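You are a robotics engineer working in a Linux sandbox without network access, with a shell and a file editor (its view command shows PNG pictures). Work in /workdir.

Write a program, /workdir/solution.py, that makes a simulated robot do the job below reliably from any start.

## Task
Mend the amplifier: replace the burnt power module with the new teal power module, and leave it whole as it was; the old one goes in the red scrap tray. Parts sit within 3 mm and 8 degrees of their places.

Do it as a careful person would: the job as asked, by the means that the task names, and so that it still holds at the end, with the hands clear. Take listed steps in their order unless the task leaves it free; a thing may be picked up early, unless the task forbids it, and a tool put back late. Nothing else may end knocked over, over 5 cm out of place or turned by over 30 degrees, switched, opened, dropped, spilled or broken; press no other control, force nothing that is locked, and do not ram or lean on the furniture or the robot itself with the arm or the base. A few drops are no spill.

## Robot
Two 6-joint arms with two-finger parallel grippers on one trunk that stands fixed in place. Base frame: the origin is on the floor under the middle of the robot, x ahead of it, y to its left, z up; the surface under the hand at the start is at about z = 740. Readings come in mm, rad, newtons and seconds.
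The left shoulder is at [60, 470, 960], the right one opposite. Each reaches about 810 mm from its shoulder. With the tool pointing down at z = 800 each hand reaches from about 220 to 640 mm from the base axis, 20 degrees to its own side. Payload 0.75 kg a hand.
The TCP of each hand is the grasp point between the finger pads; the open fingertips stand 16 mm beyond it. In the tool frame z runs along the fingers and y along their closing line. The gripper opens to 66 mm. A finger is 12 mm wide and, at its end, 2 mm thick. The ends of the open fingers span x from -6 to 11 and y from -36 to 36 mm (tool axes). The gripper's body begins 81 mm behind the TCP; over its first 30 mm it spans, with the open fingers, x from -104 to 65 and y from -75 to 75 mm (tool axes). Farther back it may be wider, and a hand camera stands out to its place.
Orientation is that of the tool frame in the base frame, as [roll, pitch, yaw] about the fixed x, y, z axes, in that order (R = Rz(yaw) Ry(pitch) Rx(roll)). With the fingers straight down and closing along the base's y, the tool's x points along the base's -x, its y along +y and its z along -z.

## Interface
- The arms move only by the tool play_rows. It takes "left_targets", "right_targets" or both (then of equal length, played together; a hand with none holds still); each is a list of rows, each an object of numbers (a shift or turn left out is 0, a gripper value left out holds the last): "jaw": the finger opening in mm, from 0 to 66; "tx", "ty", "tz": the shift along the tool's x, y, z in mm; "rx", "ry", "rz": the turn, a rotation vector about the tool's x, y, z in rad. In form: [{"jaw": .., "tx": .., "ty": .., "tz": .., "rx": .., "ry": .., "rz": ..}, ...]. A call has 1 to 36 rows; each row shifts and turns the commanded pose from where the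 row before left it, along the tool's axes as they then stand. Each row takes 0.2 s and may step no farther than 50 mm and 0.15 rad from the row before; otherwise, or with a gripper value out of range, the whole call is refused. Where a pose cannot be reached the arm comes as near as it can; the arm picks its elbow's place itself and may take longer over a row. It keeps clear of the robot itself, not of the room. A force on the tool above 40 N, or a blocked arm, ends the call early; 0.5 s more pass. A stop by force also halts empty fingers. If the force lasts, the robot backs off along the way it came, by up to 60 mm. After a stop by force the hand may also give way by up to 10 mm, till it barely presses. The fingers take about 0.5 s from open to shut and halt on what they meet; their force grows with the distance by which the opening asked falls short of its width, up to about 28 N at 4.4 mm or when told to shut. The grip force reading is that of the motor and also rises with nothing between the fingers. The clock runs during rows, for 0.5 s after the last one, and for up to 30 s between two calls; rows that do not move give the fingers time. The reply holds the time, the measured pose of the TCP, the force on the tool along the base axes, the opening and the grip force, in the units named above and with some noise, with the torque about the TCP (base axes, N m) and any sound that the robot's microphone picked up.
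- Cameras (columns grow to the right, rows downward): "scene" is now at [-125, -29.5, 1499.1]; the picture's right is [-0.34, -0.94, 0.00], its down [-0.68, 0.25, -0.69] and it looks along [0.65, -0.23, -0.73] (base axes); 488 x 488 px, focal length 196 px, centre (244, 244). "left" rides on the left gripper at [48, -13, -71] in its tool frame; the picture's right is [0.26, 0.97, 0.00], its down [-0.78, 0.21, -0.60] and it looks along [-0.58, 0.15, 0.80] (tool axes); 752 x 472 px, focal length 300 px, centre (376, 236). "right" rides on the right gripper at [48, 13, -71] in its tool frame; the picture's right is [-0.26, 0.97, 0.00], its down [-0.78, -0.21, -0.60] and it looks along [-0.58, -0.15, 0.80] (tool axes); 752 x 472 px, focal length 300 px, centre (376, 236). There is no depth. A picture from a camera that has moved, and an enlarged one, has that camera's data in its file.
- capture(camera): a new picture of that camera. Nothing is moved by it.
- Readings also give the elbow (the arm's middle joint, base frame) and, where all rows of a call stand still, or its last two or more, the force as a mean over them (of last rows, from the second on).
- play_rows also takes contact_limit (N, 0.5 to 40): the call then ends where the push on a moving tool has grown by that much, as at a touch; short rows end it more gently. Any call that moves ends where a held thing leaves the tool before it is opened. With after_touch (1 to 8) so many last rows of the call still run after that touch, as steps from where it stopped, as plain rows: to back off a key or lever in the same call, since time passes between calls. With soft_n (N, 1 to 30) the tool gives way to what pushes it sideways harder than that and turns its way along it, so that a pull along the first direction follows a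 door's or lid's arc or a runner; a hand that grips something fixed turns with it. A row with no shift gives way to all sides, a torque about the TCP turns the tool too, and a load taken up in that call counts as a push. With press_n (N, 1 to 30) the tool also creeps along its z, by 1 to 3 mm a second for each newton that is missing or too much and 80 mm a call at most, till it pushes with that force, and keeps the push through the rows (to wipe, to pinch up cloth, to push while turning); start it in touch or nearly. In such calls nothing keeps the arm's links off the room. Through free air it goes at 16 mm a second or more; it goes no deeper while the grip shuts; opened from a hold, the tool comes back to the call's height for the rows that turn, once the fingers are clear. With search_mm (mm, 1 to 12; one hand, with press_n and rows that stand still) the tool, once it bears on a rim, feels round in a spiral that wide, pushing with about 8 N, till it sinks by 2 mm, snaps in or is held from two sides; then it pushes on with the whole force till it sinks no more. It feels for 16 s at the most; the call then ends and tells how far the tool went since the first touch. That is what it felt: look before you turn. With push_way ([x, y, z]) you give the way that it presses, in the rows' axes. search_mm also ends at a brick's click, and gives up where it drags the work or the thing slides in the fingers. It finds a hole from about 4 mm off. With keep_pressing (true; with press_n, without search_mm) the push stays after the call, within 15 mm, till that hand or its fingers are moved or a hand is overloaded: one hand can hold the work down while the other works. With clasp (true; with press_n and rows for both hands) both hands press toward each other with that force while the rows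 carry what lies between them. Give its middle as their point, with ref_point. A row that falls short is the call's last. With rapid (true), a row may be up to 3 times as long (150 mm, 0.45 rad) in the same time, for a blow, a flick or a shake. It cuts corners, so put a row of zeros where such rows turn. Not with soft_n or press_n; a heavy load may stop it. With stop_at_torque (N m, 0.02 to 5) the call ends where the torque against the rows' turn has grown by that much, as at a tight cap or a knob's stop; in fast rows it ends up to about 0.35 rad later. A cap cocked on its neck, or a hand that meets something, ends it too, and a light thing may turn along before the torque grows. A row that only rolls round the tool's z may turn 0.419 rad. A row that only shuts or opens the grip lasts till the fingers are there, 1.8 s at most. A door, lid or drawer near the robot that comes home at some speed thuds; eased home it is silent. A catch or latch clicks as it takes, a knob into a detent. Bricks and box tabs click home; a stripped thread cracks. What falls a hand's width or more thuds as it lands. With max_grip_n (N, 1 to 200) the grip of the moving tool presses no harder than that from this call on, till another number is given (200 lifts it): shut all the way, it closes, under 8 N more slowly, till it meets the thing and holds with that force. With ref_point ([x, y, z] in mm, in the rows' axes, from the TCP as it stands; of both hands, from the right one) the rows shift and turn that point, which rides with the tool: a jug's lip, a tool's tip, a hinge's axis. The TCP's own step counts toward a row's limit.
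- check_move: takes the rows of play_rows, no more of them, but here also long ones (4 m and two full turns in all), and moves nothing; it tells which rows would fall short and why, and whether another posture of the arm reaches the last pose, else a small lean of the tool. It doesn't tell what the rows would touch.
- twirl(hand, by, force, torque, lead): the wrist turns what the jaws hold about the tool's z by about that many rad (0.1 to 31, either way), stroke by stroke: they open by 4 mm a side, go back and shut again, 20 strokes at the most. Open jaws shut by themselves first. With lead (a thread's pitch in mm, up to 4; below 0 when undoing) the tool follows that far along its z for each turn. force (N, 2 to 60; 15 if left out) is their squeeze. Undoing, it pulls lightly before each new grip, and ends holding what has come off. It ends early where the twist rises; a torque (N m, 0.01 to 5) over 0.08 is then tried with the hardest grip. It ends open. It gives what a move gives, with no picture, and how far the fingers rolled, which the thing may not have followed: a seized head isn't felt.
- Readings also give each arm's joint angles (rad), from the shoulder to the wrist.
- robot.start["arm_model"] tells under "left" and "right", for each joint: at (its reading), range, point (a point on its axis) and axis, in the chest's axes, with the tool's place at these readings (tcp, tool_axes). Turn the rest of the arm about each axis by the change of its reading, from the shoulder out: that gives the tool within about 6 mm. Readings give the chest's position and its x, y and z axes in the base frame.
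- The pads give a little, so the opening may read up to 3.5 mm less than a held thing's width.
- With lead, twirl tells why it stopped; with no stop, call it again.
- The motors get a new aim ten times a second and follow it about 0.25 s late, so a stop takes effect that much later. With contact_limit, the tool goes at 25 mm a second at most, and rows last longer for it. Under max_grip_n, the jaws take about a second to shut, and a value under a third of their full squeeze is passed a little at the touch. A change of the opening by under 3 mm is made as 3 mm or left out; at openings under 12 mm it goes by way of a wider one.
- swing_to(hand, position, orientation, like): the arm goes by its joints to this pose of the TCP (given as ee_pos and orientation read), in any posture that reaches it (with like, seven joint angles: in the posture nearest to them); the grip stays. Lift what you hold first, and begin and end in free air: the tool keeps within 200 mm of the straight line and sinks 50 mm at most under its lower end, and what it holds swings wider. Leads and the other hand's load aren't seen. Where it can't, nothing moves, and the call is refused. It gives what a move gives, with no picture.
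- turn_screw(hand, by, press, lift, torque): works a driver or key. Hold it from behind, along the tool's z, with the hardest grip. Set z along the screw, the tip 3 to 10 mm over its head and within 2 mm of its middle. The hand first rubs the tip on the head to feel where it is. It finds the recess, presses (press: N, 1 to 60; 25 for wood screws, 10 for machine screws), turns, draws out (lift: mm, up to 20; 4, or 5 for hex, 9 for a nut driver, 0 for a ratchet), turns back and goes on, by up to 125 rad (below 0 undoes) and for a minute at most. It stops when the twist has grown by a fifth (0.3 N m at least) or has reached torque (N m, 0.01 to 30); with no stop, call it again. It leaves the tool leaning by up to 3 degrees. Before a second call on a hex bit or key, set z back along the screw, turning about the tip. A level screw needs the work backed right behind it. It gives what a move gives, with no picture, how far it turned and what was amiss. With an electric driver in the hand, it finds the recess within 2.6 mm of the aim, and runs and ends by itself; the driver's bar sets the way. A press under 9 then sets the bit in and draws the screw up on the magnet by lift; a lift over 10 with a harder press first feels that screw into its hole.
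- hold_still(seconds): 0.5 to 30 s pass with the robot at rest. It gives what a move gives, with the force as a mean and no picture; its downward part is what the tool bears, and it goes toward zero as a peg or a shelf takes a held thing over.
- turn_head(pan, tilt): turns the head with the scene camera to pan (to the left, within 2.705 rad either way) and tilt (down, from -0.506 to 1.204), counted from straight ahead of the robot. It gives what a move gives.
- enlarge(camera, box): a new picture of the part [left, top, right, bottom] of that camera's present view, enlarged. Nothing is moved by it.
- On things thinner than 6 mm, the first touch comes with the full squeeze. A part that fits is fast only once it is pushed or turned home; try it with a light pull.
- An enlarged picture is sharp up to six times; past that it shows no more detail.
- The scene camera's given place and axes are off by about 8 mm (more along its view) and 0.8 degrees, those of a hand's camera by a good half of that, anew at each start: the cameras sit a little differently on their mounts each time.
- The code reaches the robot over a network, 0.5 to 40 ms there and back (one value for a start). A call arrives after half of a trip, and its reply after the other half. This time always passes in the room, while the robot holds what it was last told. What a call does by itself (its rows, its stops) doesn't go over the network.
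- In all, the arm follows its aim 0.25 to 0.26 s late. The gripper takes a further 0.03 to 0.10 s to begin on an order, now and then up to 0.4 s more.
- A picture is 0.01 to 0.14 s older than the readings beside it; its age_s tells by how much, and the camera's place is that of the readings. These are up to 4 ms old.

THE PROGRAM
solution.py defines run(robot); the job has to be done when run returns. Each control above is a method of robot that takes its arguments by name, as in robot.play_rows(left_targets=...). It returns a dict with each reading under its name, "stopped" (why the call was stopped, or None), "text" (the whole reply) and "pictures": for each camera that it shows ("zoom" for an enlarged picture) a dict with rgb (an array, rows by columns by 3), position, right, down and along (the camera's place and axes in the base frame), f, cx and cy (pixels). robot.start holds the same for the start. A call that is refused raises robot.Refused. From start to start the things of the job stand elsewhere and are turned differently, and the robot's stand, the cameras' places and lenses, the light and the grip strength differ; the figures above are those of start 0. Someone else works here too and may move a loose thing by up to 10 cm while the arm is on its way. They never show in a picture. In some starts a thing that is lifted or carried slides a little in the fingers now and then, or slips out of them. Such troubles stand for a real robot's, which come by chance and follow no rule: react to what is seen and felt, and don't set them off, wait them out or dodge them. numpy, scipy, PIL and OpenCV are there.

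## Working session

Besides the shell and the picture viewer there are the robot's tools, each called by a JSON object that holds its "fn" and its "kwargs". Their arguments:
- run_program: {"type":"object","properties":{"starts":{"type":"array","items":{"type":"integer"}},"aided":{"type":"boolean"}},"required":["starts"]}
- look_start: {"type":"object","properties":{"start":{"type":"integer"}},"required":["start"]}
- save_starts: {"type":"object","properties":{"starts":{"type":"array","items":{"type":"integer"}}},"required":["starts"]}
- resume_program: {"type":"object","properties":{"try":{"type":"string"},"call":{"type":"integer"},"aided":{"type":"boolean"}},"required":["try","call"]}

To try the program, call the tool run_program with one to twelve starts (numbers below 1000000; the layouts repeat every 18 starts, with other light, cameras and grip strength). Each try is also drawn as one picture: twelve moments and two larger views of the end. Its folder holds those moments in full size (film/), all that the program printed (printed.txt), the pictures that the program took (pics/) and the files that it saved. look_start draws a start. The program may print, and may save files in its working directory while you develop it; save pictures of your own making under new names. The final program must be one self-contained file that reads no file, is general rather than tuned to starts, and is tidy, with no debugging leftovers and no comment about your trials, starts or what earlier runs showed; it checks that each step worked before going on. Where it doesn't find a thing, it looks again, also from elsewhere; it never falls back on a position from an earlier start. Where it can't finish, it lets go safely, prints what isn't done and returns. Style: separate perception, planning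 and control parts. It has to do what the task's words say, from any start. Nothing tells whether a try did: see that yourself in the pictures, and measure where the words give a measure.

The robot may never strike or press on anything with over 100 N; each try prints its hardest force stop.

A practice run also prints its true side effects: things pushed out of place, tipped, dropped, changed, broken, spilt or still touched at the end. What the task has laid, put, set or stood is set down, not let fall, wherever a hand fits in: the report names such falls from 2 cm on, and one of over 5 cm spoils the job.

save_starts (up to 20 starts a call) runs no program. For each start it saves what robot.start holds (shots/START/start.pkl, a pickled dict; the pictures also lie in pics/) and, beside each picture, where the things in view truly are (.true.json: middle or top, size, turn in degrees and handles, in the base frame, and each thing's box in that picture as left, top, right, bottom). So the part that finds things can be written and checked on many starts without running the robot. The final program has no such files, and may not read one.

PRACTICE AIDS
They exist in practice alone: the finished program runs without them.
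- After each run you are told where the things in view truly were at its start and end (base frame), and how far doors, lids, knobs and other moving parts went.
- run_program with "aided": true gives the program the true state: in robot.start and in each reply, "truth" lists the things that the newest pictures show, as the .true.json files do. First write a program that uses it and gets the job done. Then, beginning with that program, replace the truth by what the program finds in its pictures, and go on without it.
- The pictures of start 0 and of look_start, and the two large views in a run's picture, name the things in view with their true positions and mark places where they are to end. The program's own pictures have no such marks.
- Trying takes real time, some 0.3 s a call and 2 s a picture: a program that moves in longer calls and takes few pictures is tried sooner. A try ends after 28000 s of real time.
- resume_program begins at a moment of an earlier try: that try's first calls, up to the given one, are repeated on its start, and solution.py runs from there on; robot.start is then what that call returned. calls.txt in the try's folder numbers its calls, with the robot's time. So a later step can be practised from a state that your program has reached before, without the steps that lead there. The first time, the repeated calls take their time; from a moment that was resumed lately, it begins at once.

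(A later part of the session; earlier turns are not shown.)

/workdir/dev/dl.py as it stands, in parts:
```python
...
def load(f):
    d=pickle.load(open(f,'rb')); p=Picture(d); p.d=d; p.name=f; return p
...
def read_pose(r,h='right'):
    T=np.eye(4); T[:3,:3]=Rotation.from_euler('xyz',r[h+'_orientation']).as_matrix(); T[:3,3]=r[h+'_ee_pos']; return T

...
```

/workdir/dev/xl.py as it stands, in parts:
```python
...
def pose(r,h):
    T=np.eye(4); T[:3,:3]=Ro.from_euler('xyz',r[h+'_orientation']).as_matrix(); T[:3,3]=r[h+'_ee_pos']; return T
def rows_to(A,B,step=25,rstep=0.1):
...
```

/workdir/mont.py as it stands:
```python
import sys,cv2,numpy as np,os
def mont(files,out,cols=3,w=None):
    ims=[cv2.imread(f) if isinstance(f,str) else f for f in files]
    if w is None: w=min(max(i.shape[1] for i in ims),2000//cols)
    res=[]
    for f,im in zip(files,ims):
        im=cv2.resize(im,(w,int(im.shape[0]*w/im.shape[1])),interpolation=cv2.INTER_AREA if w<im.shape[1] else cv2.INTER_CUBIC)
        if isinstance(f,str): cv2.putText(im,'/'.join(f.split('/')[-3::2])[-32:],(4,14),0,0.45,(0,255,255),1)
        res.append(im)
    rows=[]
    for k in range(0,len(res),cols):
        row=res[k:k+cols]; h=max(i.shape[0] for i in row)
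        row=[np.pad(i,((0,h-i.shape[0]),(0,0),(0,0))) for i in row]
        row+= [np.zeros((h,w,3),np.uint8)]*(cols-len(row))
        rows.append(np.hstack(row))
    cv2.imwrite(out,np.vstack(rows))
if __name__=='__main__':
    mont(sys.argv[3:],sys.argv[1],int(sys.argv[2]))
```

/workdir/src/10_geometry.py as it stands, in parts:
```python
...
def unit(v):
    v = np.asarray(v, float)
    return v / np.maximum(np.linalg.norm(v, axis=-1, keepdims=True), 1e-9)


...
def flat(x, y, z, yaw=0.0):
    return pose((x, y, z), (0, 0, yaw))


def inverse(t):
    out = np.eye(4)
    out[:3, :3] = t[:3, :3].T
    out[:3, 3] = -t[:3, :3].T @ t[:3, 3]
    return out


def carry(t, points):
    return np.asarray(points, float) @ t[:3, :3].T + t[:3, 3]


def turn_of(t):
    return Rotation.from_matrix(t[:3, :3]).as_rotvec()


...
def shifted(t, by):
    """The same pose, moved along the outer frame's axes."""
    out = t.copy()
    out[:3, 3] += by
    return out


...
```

```bash
cd /workdir; cat dev/dl.py dev/xl.py dev/t4.py dev/t5.py; cat solution.py
```

```text
import glob,pickle,sys,os
sys.path.insert(0,'/workdir')
from mont import mont
for _f in sorted(glob.glob('/workdir/src/*.py')): exec(compile(open(_f).read(),_f,'exec'))
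np.set_printoptions(precision=2,suppress=True,linewidth=200)
def load(f):
    d=pickle.load(open(f,'rb')); p=Picture(d); p.d=d; p.name=f; return p
def draw(p,items,k=1,gamma=1):
    im=(255*(p.rgb[:,:,::-1]/255.)**gamma).astype('u1'); im=cv2.resize(im,None,fx=k,fy=k,interpolation=cv2.INTER_CUBIC)
    for n,it in enumerate(items):
        shape,seen=it[:2]; rows=shape.visible(seen,it[2] if len(it)>2 else ())
        for u in p.project(carry(seen,rows[:,0])):
            if abs(u).max()<1e4: cv2.circle(im,(int((u[0]*k-.5)*16),int((u[1]*k-.5)*16)),12,[(0,0,255),(255,0,255),(0,255,255),(255,128,0)][n%4],-1,cv2.LINE_AA,4)
    return im
def rect(p,seen,z,x0,x1,y0,y1,res,gamma=1,grid=10,axes=(0,1,2)):
    xs=np.arange(x0,x1,res)+res/2; ys=np.arange(y0,y1,res)+res/2
    X,Y=np.meshgrid(xs,ys,indexing='ij'); P=np.zeros(X.shape+(3,)); P[...,axes[0]]=X; P[...,axes[1]]=Y; P[...,axes[2]]=z
    im=sample(p.plain,p.project(carry(seen,P)))[:,:,::-1]; im=(255*(im/255.)**gamma).astype('u1').copy()
    if grid:
        for x in range(int(np.ceil(x0/grid))*grid,int(x1),grid):
            v=int((x-x0)/res); cv2.line(im,(0,v),(12,v),(0,0,255),1); cv2.putText(im,str(x),(14,v+4),0,.4,(0,0,255),1)
            for y in range(int(np.ceil(y0/grid))*grid,int(y1),grid): cv2.circle(im,(int((y-y0)/res),v),1,(0,0,255),-1)
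        for y in range(int(np.ceil(y0/grid))*grid,int(y1),grid):
            u=int((y-y0)/res); cv2.line(im,(u,0),(u,12),(0,0,255),1); cv2.putText(im,str(y),(u-10,24),0,.4,(0,0,255),1)
    return im
def dsix(T): s=six(T); s[3:]=np.degrees(s[3:]); return s
def read_pose(r,h='right'):
    T=np.eye(4); T[:3,:3]=Rotation.from_euler('xyz',r[h+'_orientation']).as_matrix(); T[:3,3]=r[h+'_ee_pos']; return T

CAM0=np.eye(4); CAM0[:3,:3]=Rotation.from_matrix(np.array([[-0.256,0.967,0],[-0.776,-0.2055,-0.597],[-0.577,-0.153,0.802]]).T).as_matrix(); CAM0[:3,3]=[48,12.8,-70.9]
def fit_params(build,q0,obs,fixed=(),iters=4,reach=3,verbose=True,sigma=None,per_pic=False):
    """obs: list of [pictures, seen, screens, (prior)]"""
    q=dict(q0); names=[k for k in q if k not in fixed]; sigma=spread(20,5) if sigma is None else sigma
    for it in range(iters):
        cache={}
        def get(p):
            key=id(p) if per_pic else 0
            if key not in cache:
                a=(p,) if per_pic else ()
                shape=build(*a,**q); cache[key]=shape,np.stack([(build(*a,**{**q,k:q[k]+1e-5}).data[:,0]-shape.data[:,0])/1e-5 for k in names],-1),{r.tobytes():i for i,r in enumerate(shape.data)}
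            return cache[key]
        H=np.eye(len(names))*1.; g=np.zeros(len(names)); shares=[]
        for o in obs:
            prior=o[3] if len(o)>3 else o[1]
            fit=refine([(p,get(p)[0]) for p in o[0]],o[1],prior,sigma,o[2],(5,3,3)); o[1]=fit.seen; shares.append(fit.share); seen=o[1]
            Js=[];Ms=[];Ws=[]
            for p in o[0]:
                shape,D,key=get(p)
                rows=shape.visible(seen,o[2]); idx=np.array([key[r.tobytes()] for r in rows])
                pts,px,n=project_edges(p,rows,seen[:3,:3],seen[:3,3]); keep=p.inside(px,8)
                if keep.sum()<5: continue
                off,clear=find_edges(p,px[keep],n[keep],rows[keep,3],reach)
                ray=pts[keep,:2]/pts[keep,2:]; n=n[keep]
                pull=np.column_stack([n,-np.sum(n*ray,1)])*(p.f/pts[keep,2])[:,None]@seen[:3,:3]
                Js.append(np.hstack([pull,np.cross(rows[keep,0],pull),np.einsum('ni,nik->nk',pull,D[idx[keep]])])); Ms.append(off); Ws.append(clear/(1+(off/(reach/3))**2)**2)
            if not Js: continue
            J=np.vstack(Js); m=np.concatenate(Ms); w=np.concatenate(Ws)
            A=J.T*w@J; b=J.T@(w*m); A[:6,:6]+=np.diag(sigma**-2); b[:6]-=six(inverse(prior)@seen)/sigma**2; Ai=np.linalg.inv(A[:6,:6])
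            H+=A[6:,6:]-A[6:,:6]@Ai@A[:6,6:]; g+=b[6:]-A[6:,:6]@Ai@b[:6]
        st=np.linalg.solve(H,g)
        for k,s in zip(names,st): q[k]+=s
    if verbose:
        sd=np.sqrt(np.diag(np.linalg.inv(H)))
        print(' '.join(f'{k}={q[k]:.2f}({s:.2f})' for k,s in zip(names,sd))); print('shares',np.array(shares))
    return q
def calib(d):
    ps=[load(f) for f in sorted(glob.glob(d+'/p*_f.pkl'))[:3]]
    js=[p.d['read']['right_gripper_width'] for p in ps]
    f=search(ps[0],finger_shape(js[0]),inverse(CAM0)@scatter(spread(5,0.3),4000),spread(10,0.5),blur=5)
    f=refine([(p,finger_shape(j)) for p,j in zip(ps,js)],f.seen,inverse(CAM0),spread(4,.3),reaches=(5,3,3,2))
    return f.seen
def scr(p,tool): return [(finger_solids(round(p.d['read']['right_gripper_width'])),tool)]
import numpy as np, pickle, time, os, cv2
from scipy.spatial.transform import Rotation as Ro
np.set_printoptions(precision=2,suppress=True,linewidth=200)
def pose(r,h):
    T=np.eye(4); T[:3,:3]=Ro.from_euler('xyz',r[h+'_orientation']).as_matrix(); T[:3,3]=r[h+'_ee_pos']; return T
def rows_to(A,B,step=25,rstep=0.1):
    d=B[:3,3]-A[:3,3]; w=Ro.from_matrix(A[:3,:3].T@B[:3,:3]).as_rotvec()
    n=int(max(1,np.ceil(np.linalg.norm(d)/step),np.ceil(np.linalg.norm(w)/rstep)))
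    R=A[:3,:3]; rows=[]
    for i in range(n):
        t=R.T@d/n
        rows.append(dict(tx=t[0],ty=t[1],tz=t[2],rx=w[0]/n,ry=w[1]/n,rz=w[2]/n))
        R=R@Ro.from_rotvec(w/n).as_matrix()
    return [{k:float(v) for k,v in r.items()} for r in rows]
def down(p,yaw=0,tilt=0,roll=0):
    T=np.eye(4); T[:3,:3]=Ro.from_euler('z',yaw,degrees=True).as_matrix()@np.diag([-1.,1,-1])@Ro.from_euler('yx',[tilt,roll],degrees=True).as_matrix(); T[:3,3]=p; return T
class X:
    def __init__(s,robot):
        s.robot=robot; s.r=robot.start; s.C={h:pose(s.r,h) for h in('left','right')}; s.n=0; s.truth={}
        s.note(s.r)
    def note(s,r):
        for t in r.get('truth',[]) or []:
            if 'centre' in t: s.truth[t['name']]=t
    def show(s,tag,h='right'):
        r=s.r; P=pose(r,h); T=s.C[h]
        print(tag,r['time'],P[:3,3],P[:3,3]-T[:3,3],np.degrees(Ro.from_matrix(P[:3,:3]@T[:3,:3].T).as_rotvec()),r[h+'_contact_force'],r[h+'_gripper_width'],r[h+'_grasp_force'],r['stopped'],{k:v for k,v in r.items() if 'sound' in k or 'heard' in k})
    def play(s,h,rows,**kw):
        for k in range(0,len(rows),36):
            s.r=s.robot.play_rows(**{h+'_targets':rows[k:k+36]},**kw); s.note(s.r)
            if s.r['stopped']: print('STOP',s.r['stopped']); break
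    def go(s,h,T,step=25,rstep=0.1,**kw):
        s.play(h,rows_to(s.C[h],T,step,rstep),**kw); s.C[h]=T.copy(); s.show('go',h)
    def jaw(s,h,j,**kw):
        s.play(h,[{'jaw':j}],**kw); s.show('jaw',h)
    def pic(s,cam,box=None,tag=''):
        r=s.robot.capture(camera=cam) if box is None else s.robot.enlarge(camera=cam,box=[int(b) for b in box])
        s.note(r)
        p=list(r['pictures'].values())[0]
        s.n+=1
        d=dict(p); d['read']={k:v for k,v in s.r.items() if k not in('pictures','text')}; d['truth']=r.get('truth'); d['cam']=cam; d['box']=box
        name=f'p{s.n:03d}_{cam}{"_z" if box is not None else ""}{tag}'
        pickle.dump(d,open(name+'.pkl','wb')); cv2.imwrite(name+'.png',p['rgb'][:,:,::-1])
        return p
    def zoom_at(s,cam,P,half):
        p=s.pic(cam); d=np.array(P)-p['position']; z=d@p['along']; u=p['cx']+p['f']*(d@p['right'])/z; v=p['cy']+p['f']*(d@p['down'])/z
        H,W=p['rgb'].shape[:2]; hw=half*p['f']/z; hh=hw*H/W
        u=np.clip(u,hw,W-hw); v=np.clip(v,hh,H-hh)
        return s.pic(cam,[u-hw,v-hh,u+hw,v+hh])
from dl import *
def build(hx=60,hy=88,tx=59.7,ty=87.7,s0=47.5,sp=6,sw=1.3,sl=42,sz=0.3,bx=7,bz=22,by=35,cx=5.5,cz=24,lx=6,ly=34):
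    shape=Shape(3)
    for s in(-1,1):
        for (a,b,side) in (((s*hx,-81,0),(s*hx,81,0),s*EX),((-53,s*hy,0),(53,s*hy,0),s*EY)): shape.line(a,b,side,BLUE,-side)
        for (a,b,side) in (((s*tx,-81,0),(s*tx,81,0),s*EX),((-53,s*ty,0),(53,s*ty,0),s*EY)): shape.line(a,b,side,BRIGHT,side)
        for k in range(6):
            y=s*(s0+k*sp)
            for e in(-1,1):
                if k in (0,5): shape.line((-40,y+e*sw,sz),(40,y+e*sw,sz),e*EY,-BRIGHT)
                shape.line((e*sl,y-.8,sz),(e*sl,y+.8,sz),e*EX,-BRIGHT)
        shape.line((s*bx,-32,bz),(s*bx,32,bz),s*EX+EZ*.5,-BRIGHT,-s*EX+.25*EZ)
        shape.line((-4.5,s*by,cz),(4.5,s*by,cz),s*EY,-BRIGHT,-s*EY)
        shape.line((-5,s*ly,0),(5,s*ly,0),s*EY,-BRIGHT,s*EY)
    shape.solids=[block((-6,-35,15),(6,35,22)),block((-5.5,26,0),(5.5,33.5,15)),block((-5.5,-33.5,0),(5.5,-26,15))]
    return shape
if __name__=='__main__':
    obs=[];ims=[]
    for d,x in (('0',455),('3',455),('4',405),('9',355),('12',405),('16',355)):
        d='runs/006_start'+d; tool=calib(d); print(d,inverse(tool)[:3,3]-CAM0[:3,3])
        for f in sorted(glob.glob(d+'/p*_right.pkl')):
            p=load(f); prior=tool@inverse(read_pose(p.d['read']))@flat(x,-30,803)
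            fit=search(p,build(),prior@scatter(spread(8,2.5),3000),spread(30,8),scr(p,tool),blur=5)
            obs.append([[p],fit.seen,scr(p,tool)]); p.x=x; p.tool=tool
    q=fit_params(build,dict(hx=60,hy=88,tx=59.7,ty=87.7,s0=47.5,sp=6,sw=1.3,sl=42,sz=0.3,bx=7,bz=22,by=35,cx=5.5,cz=24,lx=6,ly=34),obs,fixed=('hx','cx','lx'))
    mont([draw(o[0][0],[(build(**q),o[1],o[2])],2)[:700,300:1300] for o in obs[2::18]],'tmp/m.png',2)
    pickle.dump([(o[0][0].name,o[0][0].d['read'],flat(o[0][0].x,-30,803)@inverse(o[1])@o[0][0].tool) for o in obs],open('tmp/kin.pkl','wb'))
from dl import *
K=pickle.load(open('tmp/kin.pkl','rb'))
def fk(m,q,chest=np.array([0,0,960.])):
    T=np.eye(4); T[:3,3]=chest; axes=[];pts=[]
    for a,p,d in zip(m['axis'],m['point'],np.array(q)-m['at']):
        a=unit(a);p=np.array(p); axes.append(T[:3,:3]@a); pts.append(carry(T,p))
        T=T@pose(p)@pose(turn=a*d)@pose(-p)
    E=np.eye(4); E[:3,:3]=Rotation.from_matrix(np.array(m['tool_axes']).T).as_matrix(); E[:3,3]=m['tcp']
    T=T@E; axes=np.array(axes); pts=np.array(pts)
    J=np.hstack([np.cross(axes,T[:3,3]-pts),axes]).T
    return T,J[:,[0,1,3,4,5,6]]
if __name__=='__main__':
  last=None
  for name,r,T in K:
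    d=os.path.dirname(name)
    if d!=last: m=pickle.load(open(d+'/start.pkl','rb'))['arm_model']['right']; last=d; print(d)
    R=read_pose(r); F,J=fk(m,r['right_joint angles'])
    e=np.r_[T[:3,3]-R[:3,3],turn_of(T@inverse(R))]
    if d[-2:] in('t0','16','t4'): print(np.array(r['right_joint angles'])[[0,1,3,4,5,6]],'fk',(F[:3,3]-R[:3,3]).round(1),'err',e[:3].round(1),np.degrees(e[3:]).round(2),'tool',dsix(inverse(R)@T).round(1),'dq',np.degrees(np.linalg.solve(J,e)).round(2))
import sys; sys.path.insert(0,'/workdir/dev')
from xl import *
def run(robot):
    x=X(robot)
    L=np.array(x.truth['amplifier lid']['centre'])
    x.go('left',down([280,300,1000]))
    x.go('right',down([330,-430,880],0))
    for j in (66,45,25,10):
        x.jaw('right',j); x.pic('right',tag='_f')
    x.jaw('right',66)
    x.go('right',down([330,-300,930],30))
    rng=np.random.default_rng(int(L[0]+x.r['right_ee_pos'][0]*10))
    for d,yaw,tilt,roll in (([-110,-10,110],0,0,0),([-90,-30,80],0,15,0),([-60,-80,110],45,0,0),([-60,-70,70],45,0,10),([0,-130,110],90,0,0),([0,-90,90],90,0,0),([0,-60,80],90,0,0),([0,-40,70],90,0,0),([0,-60,80],90,0,0),([0,-90,90],90,0,0),([0,-90,60],90,0,0),([0,-90,90],90,15,0),([0,-60,90],90,-15,0),([-20,-90,90],90,0,12),([20,-90,90],90,0,-12),([40,-90,90],120,0,0),([0,-90,90],90,0,0)):
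        x.go('right',down(L+d,yaw,tilt,roll))
        x.r=robot.hold_still(seconds=0.5)
        x.pic('right')
    pickle.dump({k:v for k,v in robot.start.items()},open('start.pkl','wb'))
```

```bash
cd /workdir; ls runs/005_start16; cat runs/005_start16/calls.txt | cut -c1-160; cat mont.py; cat start0/pics/000_scene.json | head -50; python3 - <<'E'
import pickle
s=pickle.load(open('shots/0/start.pkl','rb'))
for k,v in s.items():
    if k!='pictures': print(k,str(v)[:1500])
E
cat shots/0/pics/*scene.true.json | head -c 2500
```

```text
calls.txt
film
film.png
p001_right.pkl
p001_right.png
p002_right.pkl
p002_right.png
p003_right.pkl
p003_right.png
p004_scene.pkl
p004_scene.png
p005_scene_z.pkl
p005_scene_z.png
p006_right.pkl
p006_right.png
p007_scene.pkl
p007_scene.png
p008_scene_z.pkl
p008_scene_z.png
p009_scene.pkl
p009_scene.png
p010_scene_z.pkl
p010_scene_z.png
p011_right.pkl
p011_right.png
p012_right.pkl
p012_right.png
p013_right_z.pkl
p013_right_z.png
p014_right.pkl
p014_right.png
p015_right_z.pkl
p015_right_z.png
p016_right.pkl
p016_right.png
p017_right_z.pkl
p017_right_z.png
p018_right.pkl
p018_right.png
p019_right_z.pkl
p019_right_z.png
p020_right.pkl
p020_right.png
p021_right_z.pkl
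p021_right_z.png
p022_right.pkl
p022_right.png
p023_right_z.pkl
p023_right_z.png
p024_right.pkl
p024_right.png
p025_right_z.pkl
p025_right_z.png
pics
printed.txt
solution.py
1 2.6 s play_rows
2 4.7 s play_rows
3 7.9 s play_rows
4 8.8 s play_rows
5 10.4 s play_rows
6 10.4 s capture
7 11.4 s play_rows
8 11.4 s capture
9 13.0 s play_rows
10 13.1 s capture
11 13.2 s capture
12 13.2 s enlarge
13 15.0 s play_rows
14 15.0 s capture
15 15.1 s capture
16 15.2 s enlarge
17 19.4 s play_rows
18 19.4 s capture
19 19.5 s enlarge
20 21.0 s play_rows
21 23.9 s play_rows
22 25.1 s play_rows
23 26.2 s play_rows
24 28.0 s play_rows
25 28.0 s capture
26 32.0 s play_rows
27 32.1 s capture
28 32.1 s enlarge
29 34.3 s play_rows
30 34.4 s capture
31 34.4 s enlarge
32 36.6 s play_rows
33 36.7 s capture
34 36.7 s enlarge
35 37.7 s play_rows
36 37.8 s capture
37 37.9 s enlarge
38 38.8 s play_rows
39 38.9 s capture
40 38.9 s enlarge
41 39.9 s play_rows
42 40.0 s capture
43 40.0 s enlarge
44 41.0 s play_rows
45 41.0 s capture
46 41.1 s enlarge
import sys,cv2,numpy as np,os
def mont(files,out,cols=3,w=None):
    ims=[cv2.imread(f) if isinstance(f,str) else f for f in files]
    if w is None: w=min(max(i.shape[1] for i in ims),2000//cols)
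    res=[]
    for f,im in zip(files,ims):
        im=cv2.resize(im,(w,int(im.shape[0]*w/im.shape[1])),interpolation=cv2.INTER_AREA if w<im.shape[1] else cv2.INTER_CUBIC)
        if isinstance(f,str): cv2.putText(im,'/'.join(f.split('/')[-3::2])[-32:],(4,14),0,0.45,(0,255,255),1)
        res.append(im)
    rows=[]
    for k in range(0,len(res),cols):
        row=res[k:k+cols]; h=max(i.shape[0] for i in row)
        row=[np.pad(i,((0,h-i.shape[0]),(0,0),(0,0))) for i in row]
        row+= [np.zeros((h,w,3),np.uint8)]*(cols-len(row))
        rows.append(np.hstack(row))
    cv2.imwrite(out,np.vstack(rows))
if __name__=='__main__':
    mont(sys.argv[3:],sys.argv[1],int(sys.argv[2]))
{"position": [-125.0, -29.5, 1499.1], "right": [-0.3371, -0.9415, 0.0], "down": [-0.6848, 0.2452, -0.6863], "along": [0.6461, -0.2314, -0.7274], "f": 196.5, "cx": 244.0, "cy": 244.0, "age_s": 0.084}stopped None
text time: 0.0
left_ee_pos: [346.2, 70.6, 964.9]
left_orientation: [3.131, -0.009, -3.141]
left_contact_force: [-0.2, 0.0, 0.4]
left_wrist_torque: [0.01, 0.0, 0.0]
left_gripper_width: 66.0
left_grasp_force: 0.0
left_joint angles: [0.948, 0.499, 0.0, 1.173, 0.002, 1.484, 0.948]
left_elbow: [174.0, 311.1, 1195.0]
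right_ee_pos: [352.9, -224.8, 1050.4]
right_orientation: [-3.133, -0.009, 3.142]
right_contact_force: [0.9, -0.2, 0.1]
right_wrist_torque: [0.01, -0.01, -0.01]
right_gripper_width: 66.0
right_grasp_force: 0.0
right_joint angles: [0.696, 0.084, 0.0, 1.499, 0.0, 1.571, 0.696]
right_elbow: [124.9, -415.9, 1254.1]
chest position: [0.1, -0.1, 960.3]
chest axes: [[1.0, 0.0004, 0.0], [-0.0004, 1.0, 0.0], [0.0, 0.0, 1.0]]
head pan, tilt: [-0.344, 0.815]
time 0.0
left_ee_pos [346.2, 70.6, 964.9]
left_orientation [3.131, -0.009, -3.141]
left_contact_force [-0.2, 0.0, 0.4]
left_wrist_torque [0.01, 0.0, 0.0]
left_gripper_width 66.0
left_grasp_force 0.0
left_joint angles [0.948, 0.499, 0.0, 1.173, 0.002, 1.484, 0.948]
left_elbow [174.0, 311.1, 1195.0]
right_ee_pos [352.9, -224.8, 1050.4]
right_orientation [-3.133, -0.009, 3.142]
right_contact_force [0.9, -0.2, 0.1]
right_wrist_torque [0.01, -0.01, -0.01]
right_gripper_width 66.0
right_grasp_force 0.0
right_joint angles [0.696, 0.084, 0.0, 1.499, 0.0, 1.571, 0.696]
right_elbow [124.9, -415.9, 1254.1]
chest position [0.1, -0.1, 960.3]
chest axes [[1.0, 0.0004, 0.0], [-0.0004, 1.0, 0.0], [0.0, 0.0, 1.0]]
head pan, tilt [-0.344, 0.815]
arm_model {'left': {'at': [0.94824, 0.49882, 0.00017, 1.17286, 0.0014, 1.48353, 0.94736], 'range': [[-3.05433, 3.05433], [-1.81514, 1.22173], [0.0, 0.0], [0.03491, 3.10669], [-3.05433, 3.05433], [-1.8326, 2.19911], [-3.05433, 3.05433]], 'point': [[60.0, 470.0, -48.1], [60.0, 470.0, 0.0], [60.0, 470.0, 0.0], [174.2, 310.9, 235.0], [290.2, 149.3, 214.8], [348.2, 68.5, 204.8], [347.3, 69.5, 100.0]], 'axis': [[0.0, 0.0, -1.0], [0.8124, 0.5831, 0.0], [0.0, 0.0, 0.0], [0.8124, 0.5831, 0.0], [-0.5801, 0.8083, 0.1007], [0.8123, 0.5832, -0.0014], [0.009, -0.0103, 0.9999]], 'slides': [False, False, False, False, False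, False, False], 'tcp': [346.5, 70.5, 5.0], 'tool_axes': [[-1.0, -0.0001, 0.0083], [0.0, 0.9999, 0.0103], [-0.0083, 0.0103, -0.9999]]}, 'right': {'at': [0.69726, 0.08378, 0.0, 1.49924, -0.00017, 1.57115, 0.69726], 'range': [[-3.05433, 3.05433], [-1.81514, 1.22173], [0.0, 0.0], [0.03491, 3.10669], [-3.05433, 3.05433], [-1.8326, 2.19911], [-3.05433, 3.05433]], 'point': [[60.0, -470.0, -48.0], [60.0, -470.0, 0.0], [60.0, -470.0, 0.0], [124.7, -415.8, 294.0], [278.1, -287.4, 291.5], [354.7, -223.2, 290.3], [353.7, -224.0, 185.6]], 'axis': [[0.0, 0.0, 1.0], [-0.6421, 0.7667, 0.0], [0.0, 0.0, 0.0], [-0.6421, 0.7667, 0.0], [0.7666, 0.642, -0.0122], [-0.6421, 0.7667, -0.0002], [-0.0095, -0.0082, -0.9999]], 'slides': [False, False, False, False, False, False, False], 'tcp': [352.9, -224.8, 90.6], 'tool_axes': [[-1.0, 0.0009, 0.0087], [0.0008, 1.0, -0.0082], [-0.0087, -0.0082, -0.9999]]}}
{"time_s": 0.0, "things": [{"name": "teal power module", "centre": [321.0, -119.0, 750.0], "size": [44.0, 32.0, 20.0], "yaw": 3.0, "tilt": 0, "foot_top_z": [740.0, 760.0], "box": [222, 282, 232, 294]}, {"name": "amplifier lid", "centre": [455.0, -30.0, 810.0], "size": [176.0, 120.0, 32.0], "yaw": -90.0, "tilt": 0, "foot_top_z": [794.0, 827.0], "box": [178, 249, 221, 280]}, {"name": "red scrap tray", "top": [525.0, -300.0, 744.0], "size": [106.0, 86.0], "yaw": -90.0}, {"name": "amplifier", "centre": [449.0, -30.0, 770.0], "size": [176.0, 132.0, 60.0], "yaw": -90.0, "tilt": 0, "foot_top_z": [740.0, 800.0], "box": [180, 269, 222, 287]}, {"name": "module carrier", "centre": [385.0, -245.0, 746.0], "size": [70.0, 56.0, 12.0], "yaw": -90.0, "tilt": 0, "foot_top_z": [740.0, 752.0], "box": [240, 262, 258, 277]}, {"name": "red scrap tray", "centre": [525.0, -300.0, 753.0], "size": [120.0, 100.0, 26.0], "yaw":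 -90.0, "tilt": 0, "foot_top_z": [740.0, 766.0], "box": [236, 234, 264, 256]}]}
```

View /workdir/start0/pics/000_right.png

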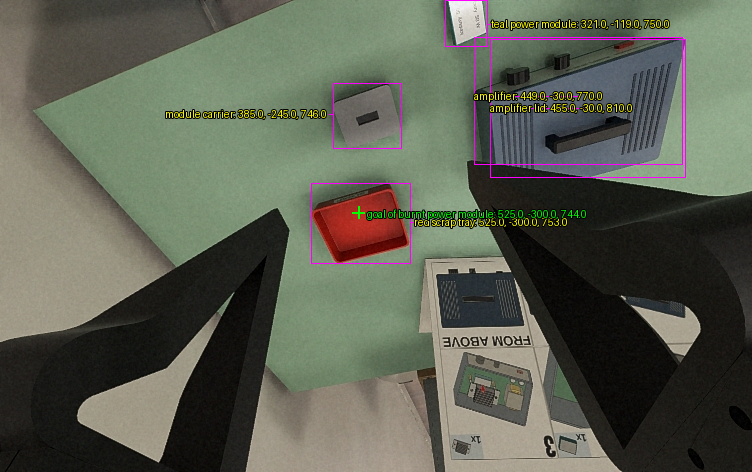

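```bash
cd /workdir; cat runs/005_start16/solution.py; cat runs/005_start16/printed.txt | cut -c1-220 | tail -30; python3 mont.py tmp/m.png 2 runs/005_start16/p0{12,13,16,17,22,23}_*.png
```

```text
import sys; sys.path.insert(0,'/workdir/dev')
from xl import *
def run(robot):
    x=X(robot)
    L=np.array(x.truth['amplifier lid']['centre'])
    x.go('left',down([280,300,1000]))
    x.go('right',down([300,-300,1000],45))
    x.go('right',down(L+[0,0,60],90))
    x.jaw('right',40)
    x.go('right',down(L+[0,0,12],90),step=10)
    x.pic('right')
    x.jaw('right',0)
    x.pic('right')
    x.go('right',down(L+[0,0,32],90),step=4)
    x.pic('right'); x.zoom_at('scene',L,130)
    x.go('right',down(L+[0,0,90],90),step=10)
    x.pic('right'); x.zoom_at('scene',L,130)
    x.go('right',down([L[0]+0,-460,900],90))
    x.zoom_at('scene',L,110)
    x.go('right',down([L[0]+0,-460,790],90))
    x.play('right',rows_to(x.C['right'],down([L[0]+0,-460,750],90),3),contact_limit=8); x.show('touch'); print(x.r['text'])
    x.play('right',[{}]*3); x.show('still')
    x.jaw('right',66)
    x.C['right']=pose(x.r,'right')
    x.go('right',down([L[0]+0,-460,900],90))
    x.pic('right')
    for d,yaw,tilt in (([-50,-30,90],0,0),([-40,-70,90],45,0),([0,-100,90],90,0),([0,-60,60],90,0),([0,-30,40],90,0),([0,0,40],90,0),([0,-30,20],90,0)):
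        x.go('right',down(L+d,yaw,tilt))
        x.zoom_at('right',L+[0,-25,-35],70)
    print(x.truth)
left_contact_force: [-1.2, -0.1, -0.9]
left_wrist_torque: [-0.05, -0.17, -0.03]
left_gripper_width: 66.0
left_grasp_force: 0.0
left_joint angles: [0.656, -0.241, 0.0, 2.042, 0.005, 1.346, 0.656]
left_elbow: [48.9, 477.8, 1266.1]
right_ee_pos: [360.5, -458.5, 768.8]
right_orientation: [-3.122, 0.007, -1.573]
right_contact_force: [-0.7, 0.0, 6.0]
right_wrist_torque: [-0.05, -0.17, -0.01]
right_gripper_width: 13.5
right_grasp_force: 29.8
right_joint angles: [0.035, 0.304, 0.0, 2.314, 0.012, 0.504, -1.545]
right_elbow: [206.9, -465.0, 1228.1]
right joints allow a turn about the tool's z of: [4.538, -1.396]
chest position: [-0.2, 0.2, 960.2]
chest axes: [[1.0, 0.0, 0.0002], [0.0, 1.0, -0.0002], [-0.0002, 0.0002, 1.0]]
head pan, tilt: [-0.033, 1.15]
stopped in row 12 (right hand): the force on the tool changed by as much as was asked; the commanded pose now lies on the row's line, as far along as the tool got
still 25.1 [ 360.5 -458.4  768.8] [  5.5   1.6 -21.2] [ 0.4  -1.12 -0.13] [-0.4, 0.2, 4.3] 13.5 30.2 None {}
jaw 26.2 [ 360.5 -458.5  768.8] [  5.5   1.5 -21.2] [ 0.4  -1.12 -0.13] [1.3, -0.3, 0.1] 66.0 0.1 None {}
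go 28.0 [ 351.  -460.5  893.1] [-4.  -0.5 -6.9] [ 0.23  1.01 -0.18] [-0.4, 1.0, -7.0] 66.0 0.1 None {}
go 32.0 [305.5 -64.2 895.8] [ 0.5 -4.2 -4.2] [-0.49 -0.4   0.32] [-6.2, -10.4, -0.6] 66.0 0.1 None {}
go 34.3 [ 313.5 -102.4  884.6] [ -1.5  -2.4 -15.4] [-2.21  0.79 -0.08] [7.5, 11.8, -1.5] 66.0 0.0 None {}
go 36.6 [ 351.4 -132.3  884.7] [ -3.6  -2.3 -15.3] [-2.12  0.9  -0.14] [-1.0, -0.9, -6.5] 66.0 0.2 None {}
go 37.7 [354.4 -96.8 868.6] [-0.6 -6.8 -1.4] [-1.09 -0.02 -0.01] [-6.8, -9.5, 0.8] 66.0 0.1 None {}
go 38.8 [356.  -64.7 847.2] [ 1.  -4.7 -2.8] [-0.86 -0.32 -0.07] [-7.3, -11.6, 0.2] 66.0 0.1 None {}
go 39.9 [355.5 -34.7 847.4] [ 0.5 -4.7 -2.6] [-0.86 -0.32 -0.01] [-7.6, -12.7, 0.7] 66.0 0.1 None {}
go 41.0 [351.  -63.1 810.2] [ -4.   -3.1 -19.8] [-2.52  0.89 -0.09] [8.9, 13.5, -3.7] 66.0 0.2 None {}
{'teal power module': {'name': 'teal power module', 'centre': [456.0, -140.0, 750.0], 'size': [44.0, 32.0, 20.0], 'yaw': -131.0, 'tilt': 0, 'foot_top_z': [740.0, 760.0]}, 'amplifier lid': {'name': 'amplifier lid', 'centr
```

View /workdir/tmp/m.png

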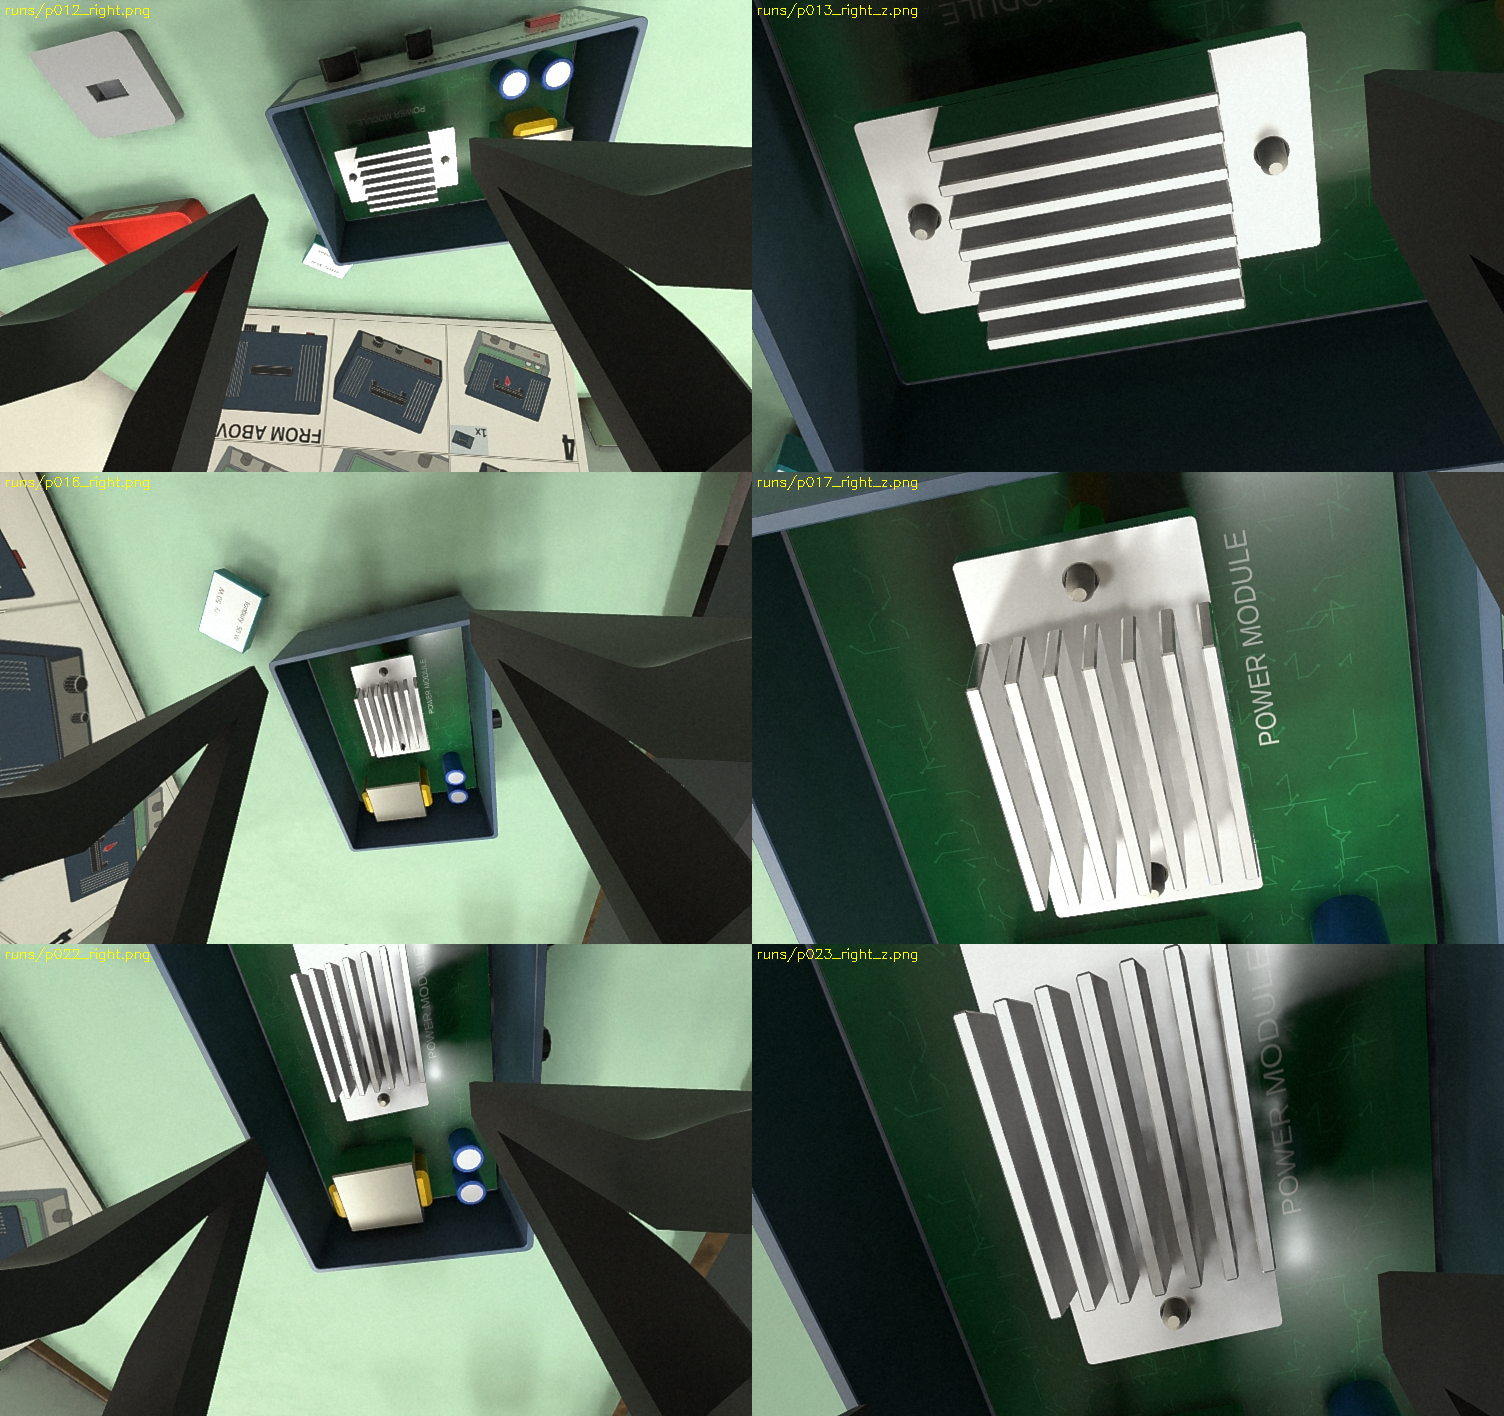

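```bash
cd /workdir; python3 - <<'E'
import pickle
for k in range(18):
    s=pickle.load(open(f'shots/{k}/start.pkl','rb'))
    print(k,s['chest position'],s['arm_model']['right']['point'][1],s['right_ee_pos'],s['left_ee_pos'],s['head pan, tilt'],s['pictures']['scene']['position'])
E
cat > src/50_chain.py <<'E'
# ---------------------------------------------------------------------------
# Planning: the arm's kinematics
# ---------------------------------------------------------------------------

def gap(goal, now):
    """Shift and turn from one pose to another, along the base axes."""
    return np.r_[goal[:3, 3] - now[:3, 3], turn_of(goal @ inverse(now))]


def pointing_down(position, yaw):
    """The tool's pose with the fingers straight down; at yaw 0 they close along the base's y."""
    return flat(*position, yaw) @ np.diag([-1.0, 1, -1, 1])


class Chain:
    """An arm's six moving joints."""

    def __init__(self, model, chest):
        self.moving = [k for k, axis in enumerate(model["axis"]) if np.any(axis)]
        self.at, self.range, axes, points = (
            np.array(model[key], float)[self.moving] for key in ("at", "range", "axis", "point"))
        self.axes, self.points = unit(axes), points + chest
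        self.tool = pose(np.add(model["tcp"], chest), Rotation.from_matrix(np.transpose(model["tool_axes"])).as_rotvec())

    def forward(self, angles):
        """The tool's pose and its Jacobian."""
        link, axes, points = np.eye(4), [], []
        for axis, point, change in zip(self.axes, self.points, angles - self.at):
            axes.append(link[:3, :3] @ axis)
            points.append(carry(link, point))
            turn = pose(turn=axis * change)
            link = link @ shifted(turn, point - carry(turn, point))
        tool = link @ self.tool
        return tool, np.vstack([np.cross(axes, tool[:3, 3] - np.array(points)).T, np.transpose(axes)])

    def solve(self, goal, angles):
        """Joint angles near the given ones that give this pose, or None."""
        for _ in range(40):
            tool, jacobian = self.forward(angles)
            miss = gap(goal, tool)
            if np.abs(miss * LEVER).max() < 0.005:
                return angles if np.all((angles > self.range[:, 0]) & (angles < self.range[:, 1])) else None
            step = np.linalg.lstsq(jacobian, miss, rcond=None)[0]
            angles = angles + step / max(1.0, np.abs(step).max() / 0.3)
        return None


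LEVER = np.array([1, 1, 1, 100, 100, 100.0])     # mm that a unit of each part of a gap counts as
E
cat > dev/e1.py <<'E'
import sys; sys.path.insert(0,'/workdir/dev')
from dl import *
from xl import rows_to
def run(robot):
    st=robot.start; ch=Chain(st['arm_model']['right'],np.array([0,0,960.]))
    C=read_pose(st); log=[]; qc=ch.solve(C,ch.at)
    robot.play_rows(left_targets=rows_to(read_pose(st,'left'),pointing_down([280,300,1000],0)))
    def go(T,tag,pad=0):
        nonlocal C,qc
        r=robot.play_rows(right_targets=rows_to(C,T)+[{}]*pad); C=T; qc=ch.solve(T,qc)
        log.append((tag,T,qc,{k:v for k,v in r.items() if k not in('pictures','text')}))
    go(pointing_down([350,-250,980],0.7),'go')
    for P in ([350,-450,860],[355,-58,880],[440,-58,880]):
        T0=pointing_down(P,np.pi/2); go(T0,'go'); q0=qc.copy()
        for a in list(np.arange(0.5,2.6,.5))+list(np.arange(2,-2.6,-.5))+list(np.arange(-2,0.1,.5)):
            go(ch.forward(q0+np.radians(a)*np.array([.6,1,1,1,1,1]))[0],'tri')
        for k in range(2): go(C,'wait',5)
    pickle.dump((st['arm_model'],log),open('log.pkl','wb'))
E
cp dev/e1.py solution.py
```

```text
0 [0.1, -0.1, 960.3] [60.0, -470.0, 0.0] [352.9, -224.8, 1050.4] [346.2, 70.6, 964.9] [-0.344, 0.815] [-125.   -29.5 1499.1]
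1 [0.1, -0.0, 960.1] [60.0, -470.0, 0.0] [349.5, -230.4, 1048.4] [280.9, 72.1, 1056.6] [-0.017, 0.965] [-129.3   -1.5 1486.6]
2 [0.0, -0.0, 960.0] [60.0, -470.0, 0.0] [394.4, -370.6, 1048.6] [345.5, 77.8, 1027.9] [-0.187, 0.941] [-128.9  -14.7 1488.6]
3 [-0.1, 0.1, 960.0] [60.0, -470.0, 0.0] [380.0, -234.4, 1022.2] [404.4, 106.4, 965.0] [-0.113, 0.977] [-130.6   -8.7 1485.6]
4 [0.1, 0.0, 959.9] [60.0, -470.0, 0.0] [329.5, -305.6, 1055.3] [351.4, 42.8, 963.5] [-0.15, 0.845] [-122.5  -12.7 1496.5]
5 [0.1, -0.0, 959.9] [60.0, -470.0, 0.0] [344.0, -237.9, 1059.1] [349.6, 55.3, 986.3] [0.012, 1.072] [-1.3690e+02  8.0000e-01  1.4788e+03]
6 [-0.0, 0.0, 960.0] [60.0, -470.0, 0.0] [428.2, -344.8, 1072.2] [345.2, 78.4, 964.9] [-0.079, 0.901] [-125.3   -6.4 1491.7]
7 [-0.1, 0.0, 960.0] [60.0, -470.0, 0.0] [346.5, -312.1, 994.0] [353.4, 18.6, 963.4] [-0.129, 1.122] [-141.5   -8.5 1475.4]
8 [0.0, 0.1, 960.0] [60.0, -470.0, 0.0] [309.1, -322.4, 992.5] [352.7, 31.2, 1014.3] [-0.209, 0.915] [-127.7  -16.9 1490.7]
9 [0.1, 0.1, 960.2] [60.0, -470.0, 0.0] [368.1, -385.4, 1026.6] [289.4, -14.0, 963.1] [-0.44, 1.038] [-141.3  -30.9 1481.2]
10 [0.2, 0.1, 960.1] [60.0, -470.0, 0.0] [443.4, -380.8, 1009.5] [341.6, 94.5, 1039.8] [-0.26, 1.075] [-139.6  -17.9 1478.4]
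11 [0.0, -0.0, 960.0] [60.0, -470.0, 0.0] [355.8, -278.5, 1028.2] [353.7, 17.4, 963.8] [-0.232, 0.754] [-119.1  -20.9 1504.4]
12 [0.1, 0.0, 960.0] [60.0, -470.0, 0.0] [349.8, -230.0, 1083.3] [352.6, 30.3, 1003.6] [-0.377, 0.78] [-124.2  -32.9 1502. ]
13 [0.1, 0.1, 960.0] [60.0, -470.0, 0.0] [398.2, -269.9, 1008.7] [352.1, 30.1, 963.1] [-0.223, 0.916] [-128.   -18.  1490.5]
14 [0.1, 0.2, 960.0] [60.0, -470.0, 0.0] [321.5, -267.8, 1070.5] [353.1, 21.7, 963.4] [-0.26, 0.867] [-125.8  -21.8 1494.6]
15 [0.0, 0.1, 960.0] [60.0, -470.0, 0.0] [304.6, -180.8, 1073.9] [288.3, 33.5, 1041.1] [-0.218, 0.806] [-121.6  -19.  1499.7]
16 [0.0, -0.0, 960.2] [60.0, -470.0, 0.0] [430.4, -337.7, 1019.0] [346.9, 71.4, 1032.2] [-0.033, 1.15] [-143.2   -2.  1473.5]
17 [-0.1, 0.1, 959.8] [60.0, -470.0, 0.0] [362.7, -297.0, 1050.1] [282.0, 66.8, 1045.1] [-0.33, 0.815] [-124.6  -28.3 1499. ]
```

{"fn": "run_program", "kwargs": {"starts": [0,16]}}

```text
start 0: the program ran to its end; ended at 68 s after 71 calls; force stops 0; side effects: none; picture: runs/007_start0/film.png
truly, at the start (base frame, mm): teal power module middle [321.0, -119.0, 750.0], turned 3.0 degrees; amplifier lid middle [455.0, -30.0, 810.0], turned -90.0 degrees; red scrap tray top [525.0, -300.0, 744.0], turned -90.0 degrees; amplifier middle [449.0, -30.0, 770.0], turned -90.0 degrees; module carrier middle [385.0, -245.0, 746.0], turned -90.0 degrees; red scrap tray middle [525.0, -300.0, 753.0], turned -90.0 degrees
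truly, at the end (base frame, mm): teal power module middle [321.0, -119.0, 750.0], turned 3.0 degrees; amplifier lid middle [455.0, -30.0, 810.0], turned -90.0 degrees; red scrap tray top [525.0, -300.0, 744.0], turned -90.0 degrees; amplifier middle [449.0, -30.0, 770.0], turned -90.0 degrees; module carrier middle [385.0, -245.0, 746.0], turned -90.0 degrees; red scrap tray middle [525.0, -300.0, 753.0], turned -90.0 degrees; leaflet middle [775.0, -50.0, 873.0], turned -106.0 degrees

start 16: the program ran to its end; ended at 69 s after 71 calls; force stops 0; side effects: none; picture: runs/007_start16/film.png
truly, at the start (base frame, mm): teal power module middle [456.0, -140.0, 750.0], turned -131.0 degrees; amplifier lid middle [355.0, -30.0, 810.0], turned -90.0 degrees; red scrap tray top [425.0, -300.0, 744.0], turned -90.0 degrees; red scrap tray middle [425.0, -300.0, 753.0], turned -90.0 degrees; amplifier middle [349.0, -30.0, 770.0], turned -90.0 degrees; module carrier middle [285.0, -245.0, 746.0], turned -90.0 degrees; leaflet middle [665.0, -119.0, 873.0], turned -102.0 degrees
truly, at the end (base frame, mm): teal power module middle [456.0, -140.0, 750.0], turned -131.0 degrees; amplifier lid middle [355.0, -30.0, 810.0], turned -90.0 degrees; red scrap tray top [425.0, -300.0, 744.0], turned -90.0 degrees; amplifier middle [349.0, -30.0, 770.0], turned -90.0 degrees; leaflet middle [665.0, -119.0, 873.0], turned -102.0 degrees; red scrap tray middle [425.0, -300.0, 753.0], turned -90.0 degrees; module carrier middle [285.0, -245.0, 746.0], turned -90.0 degrees
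```

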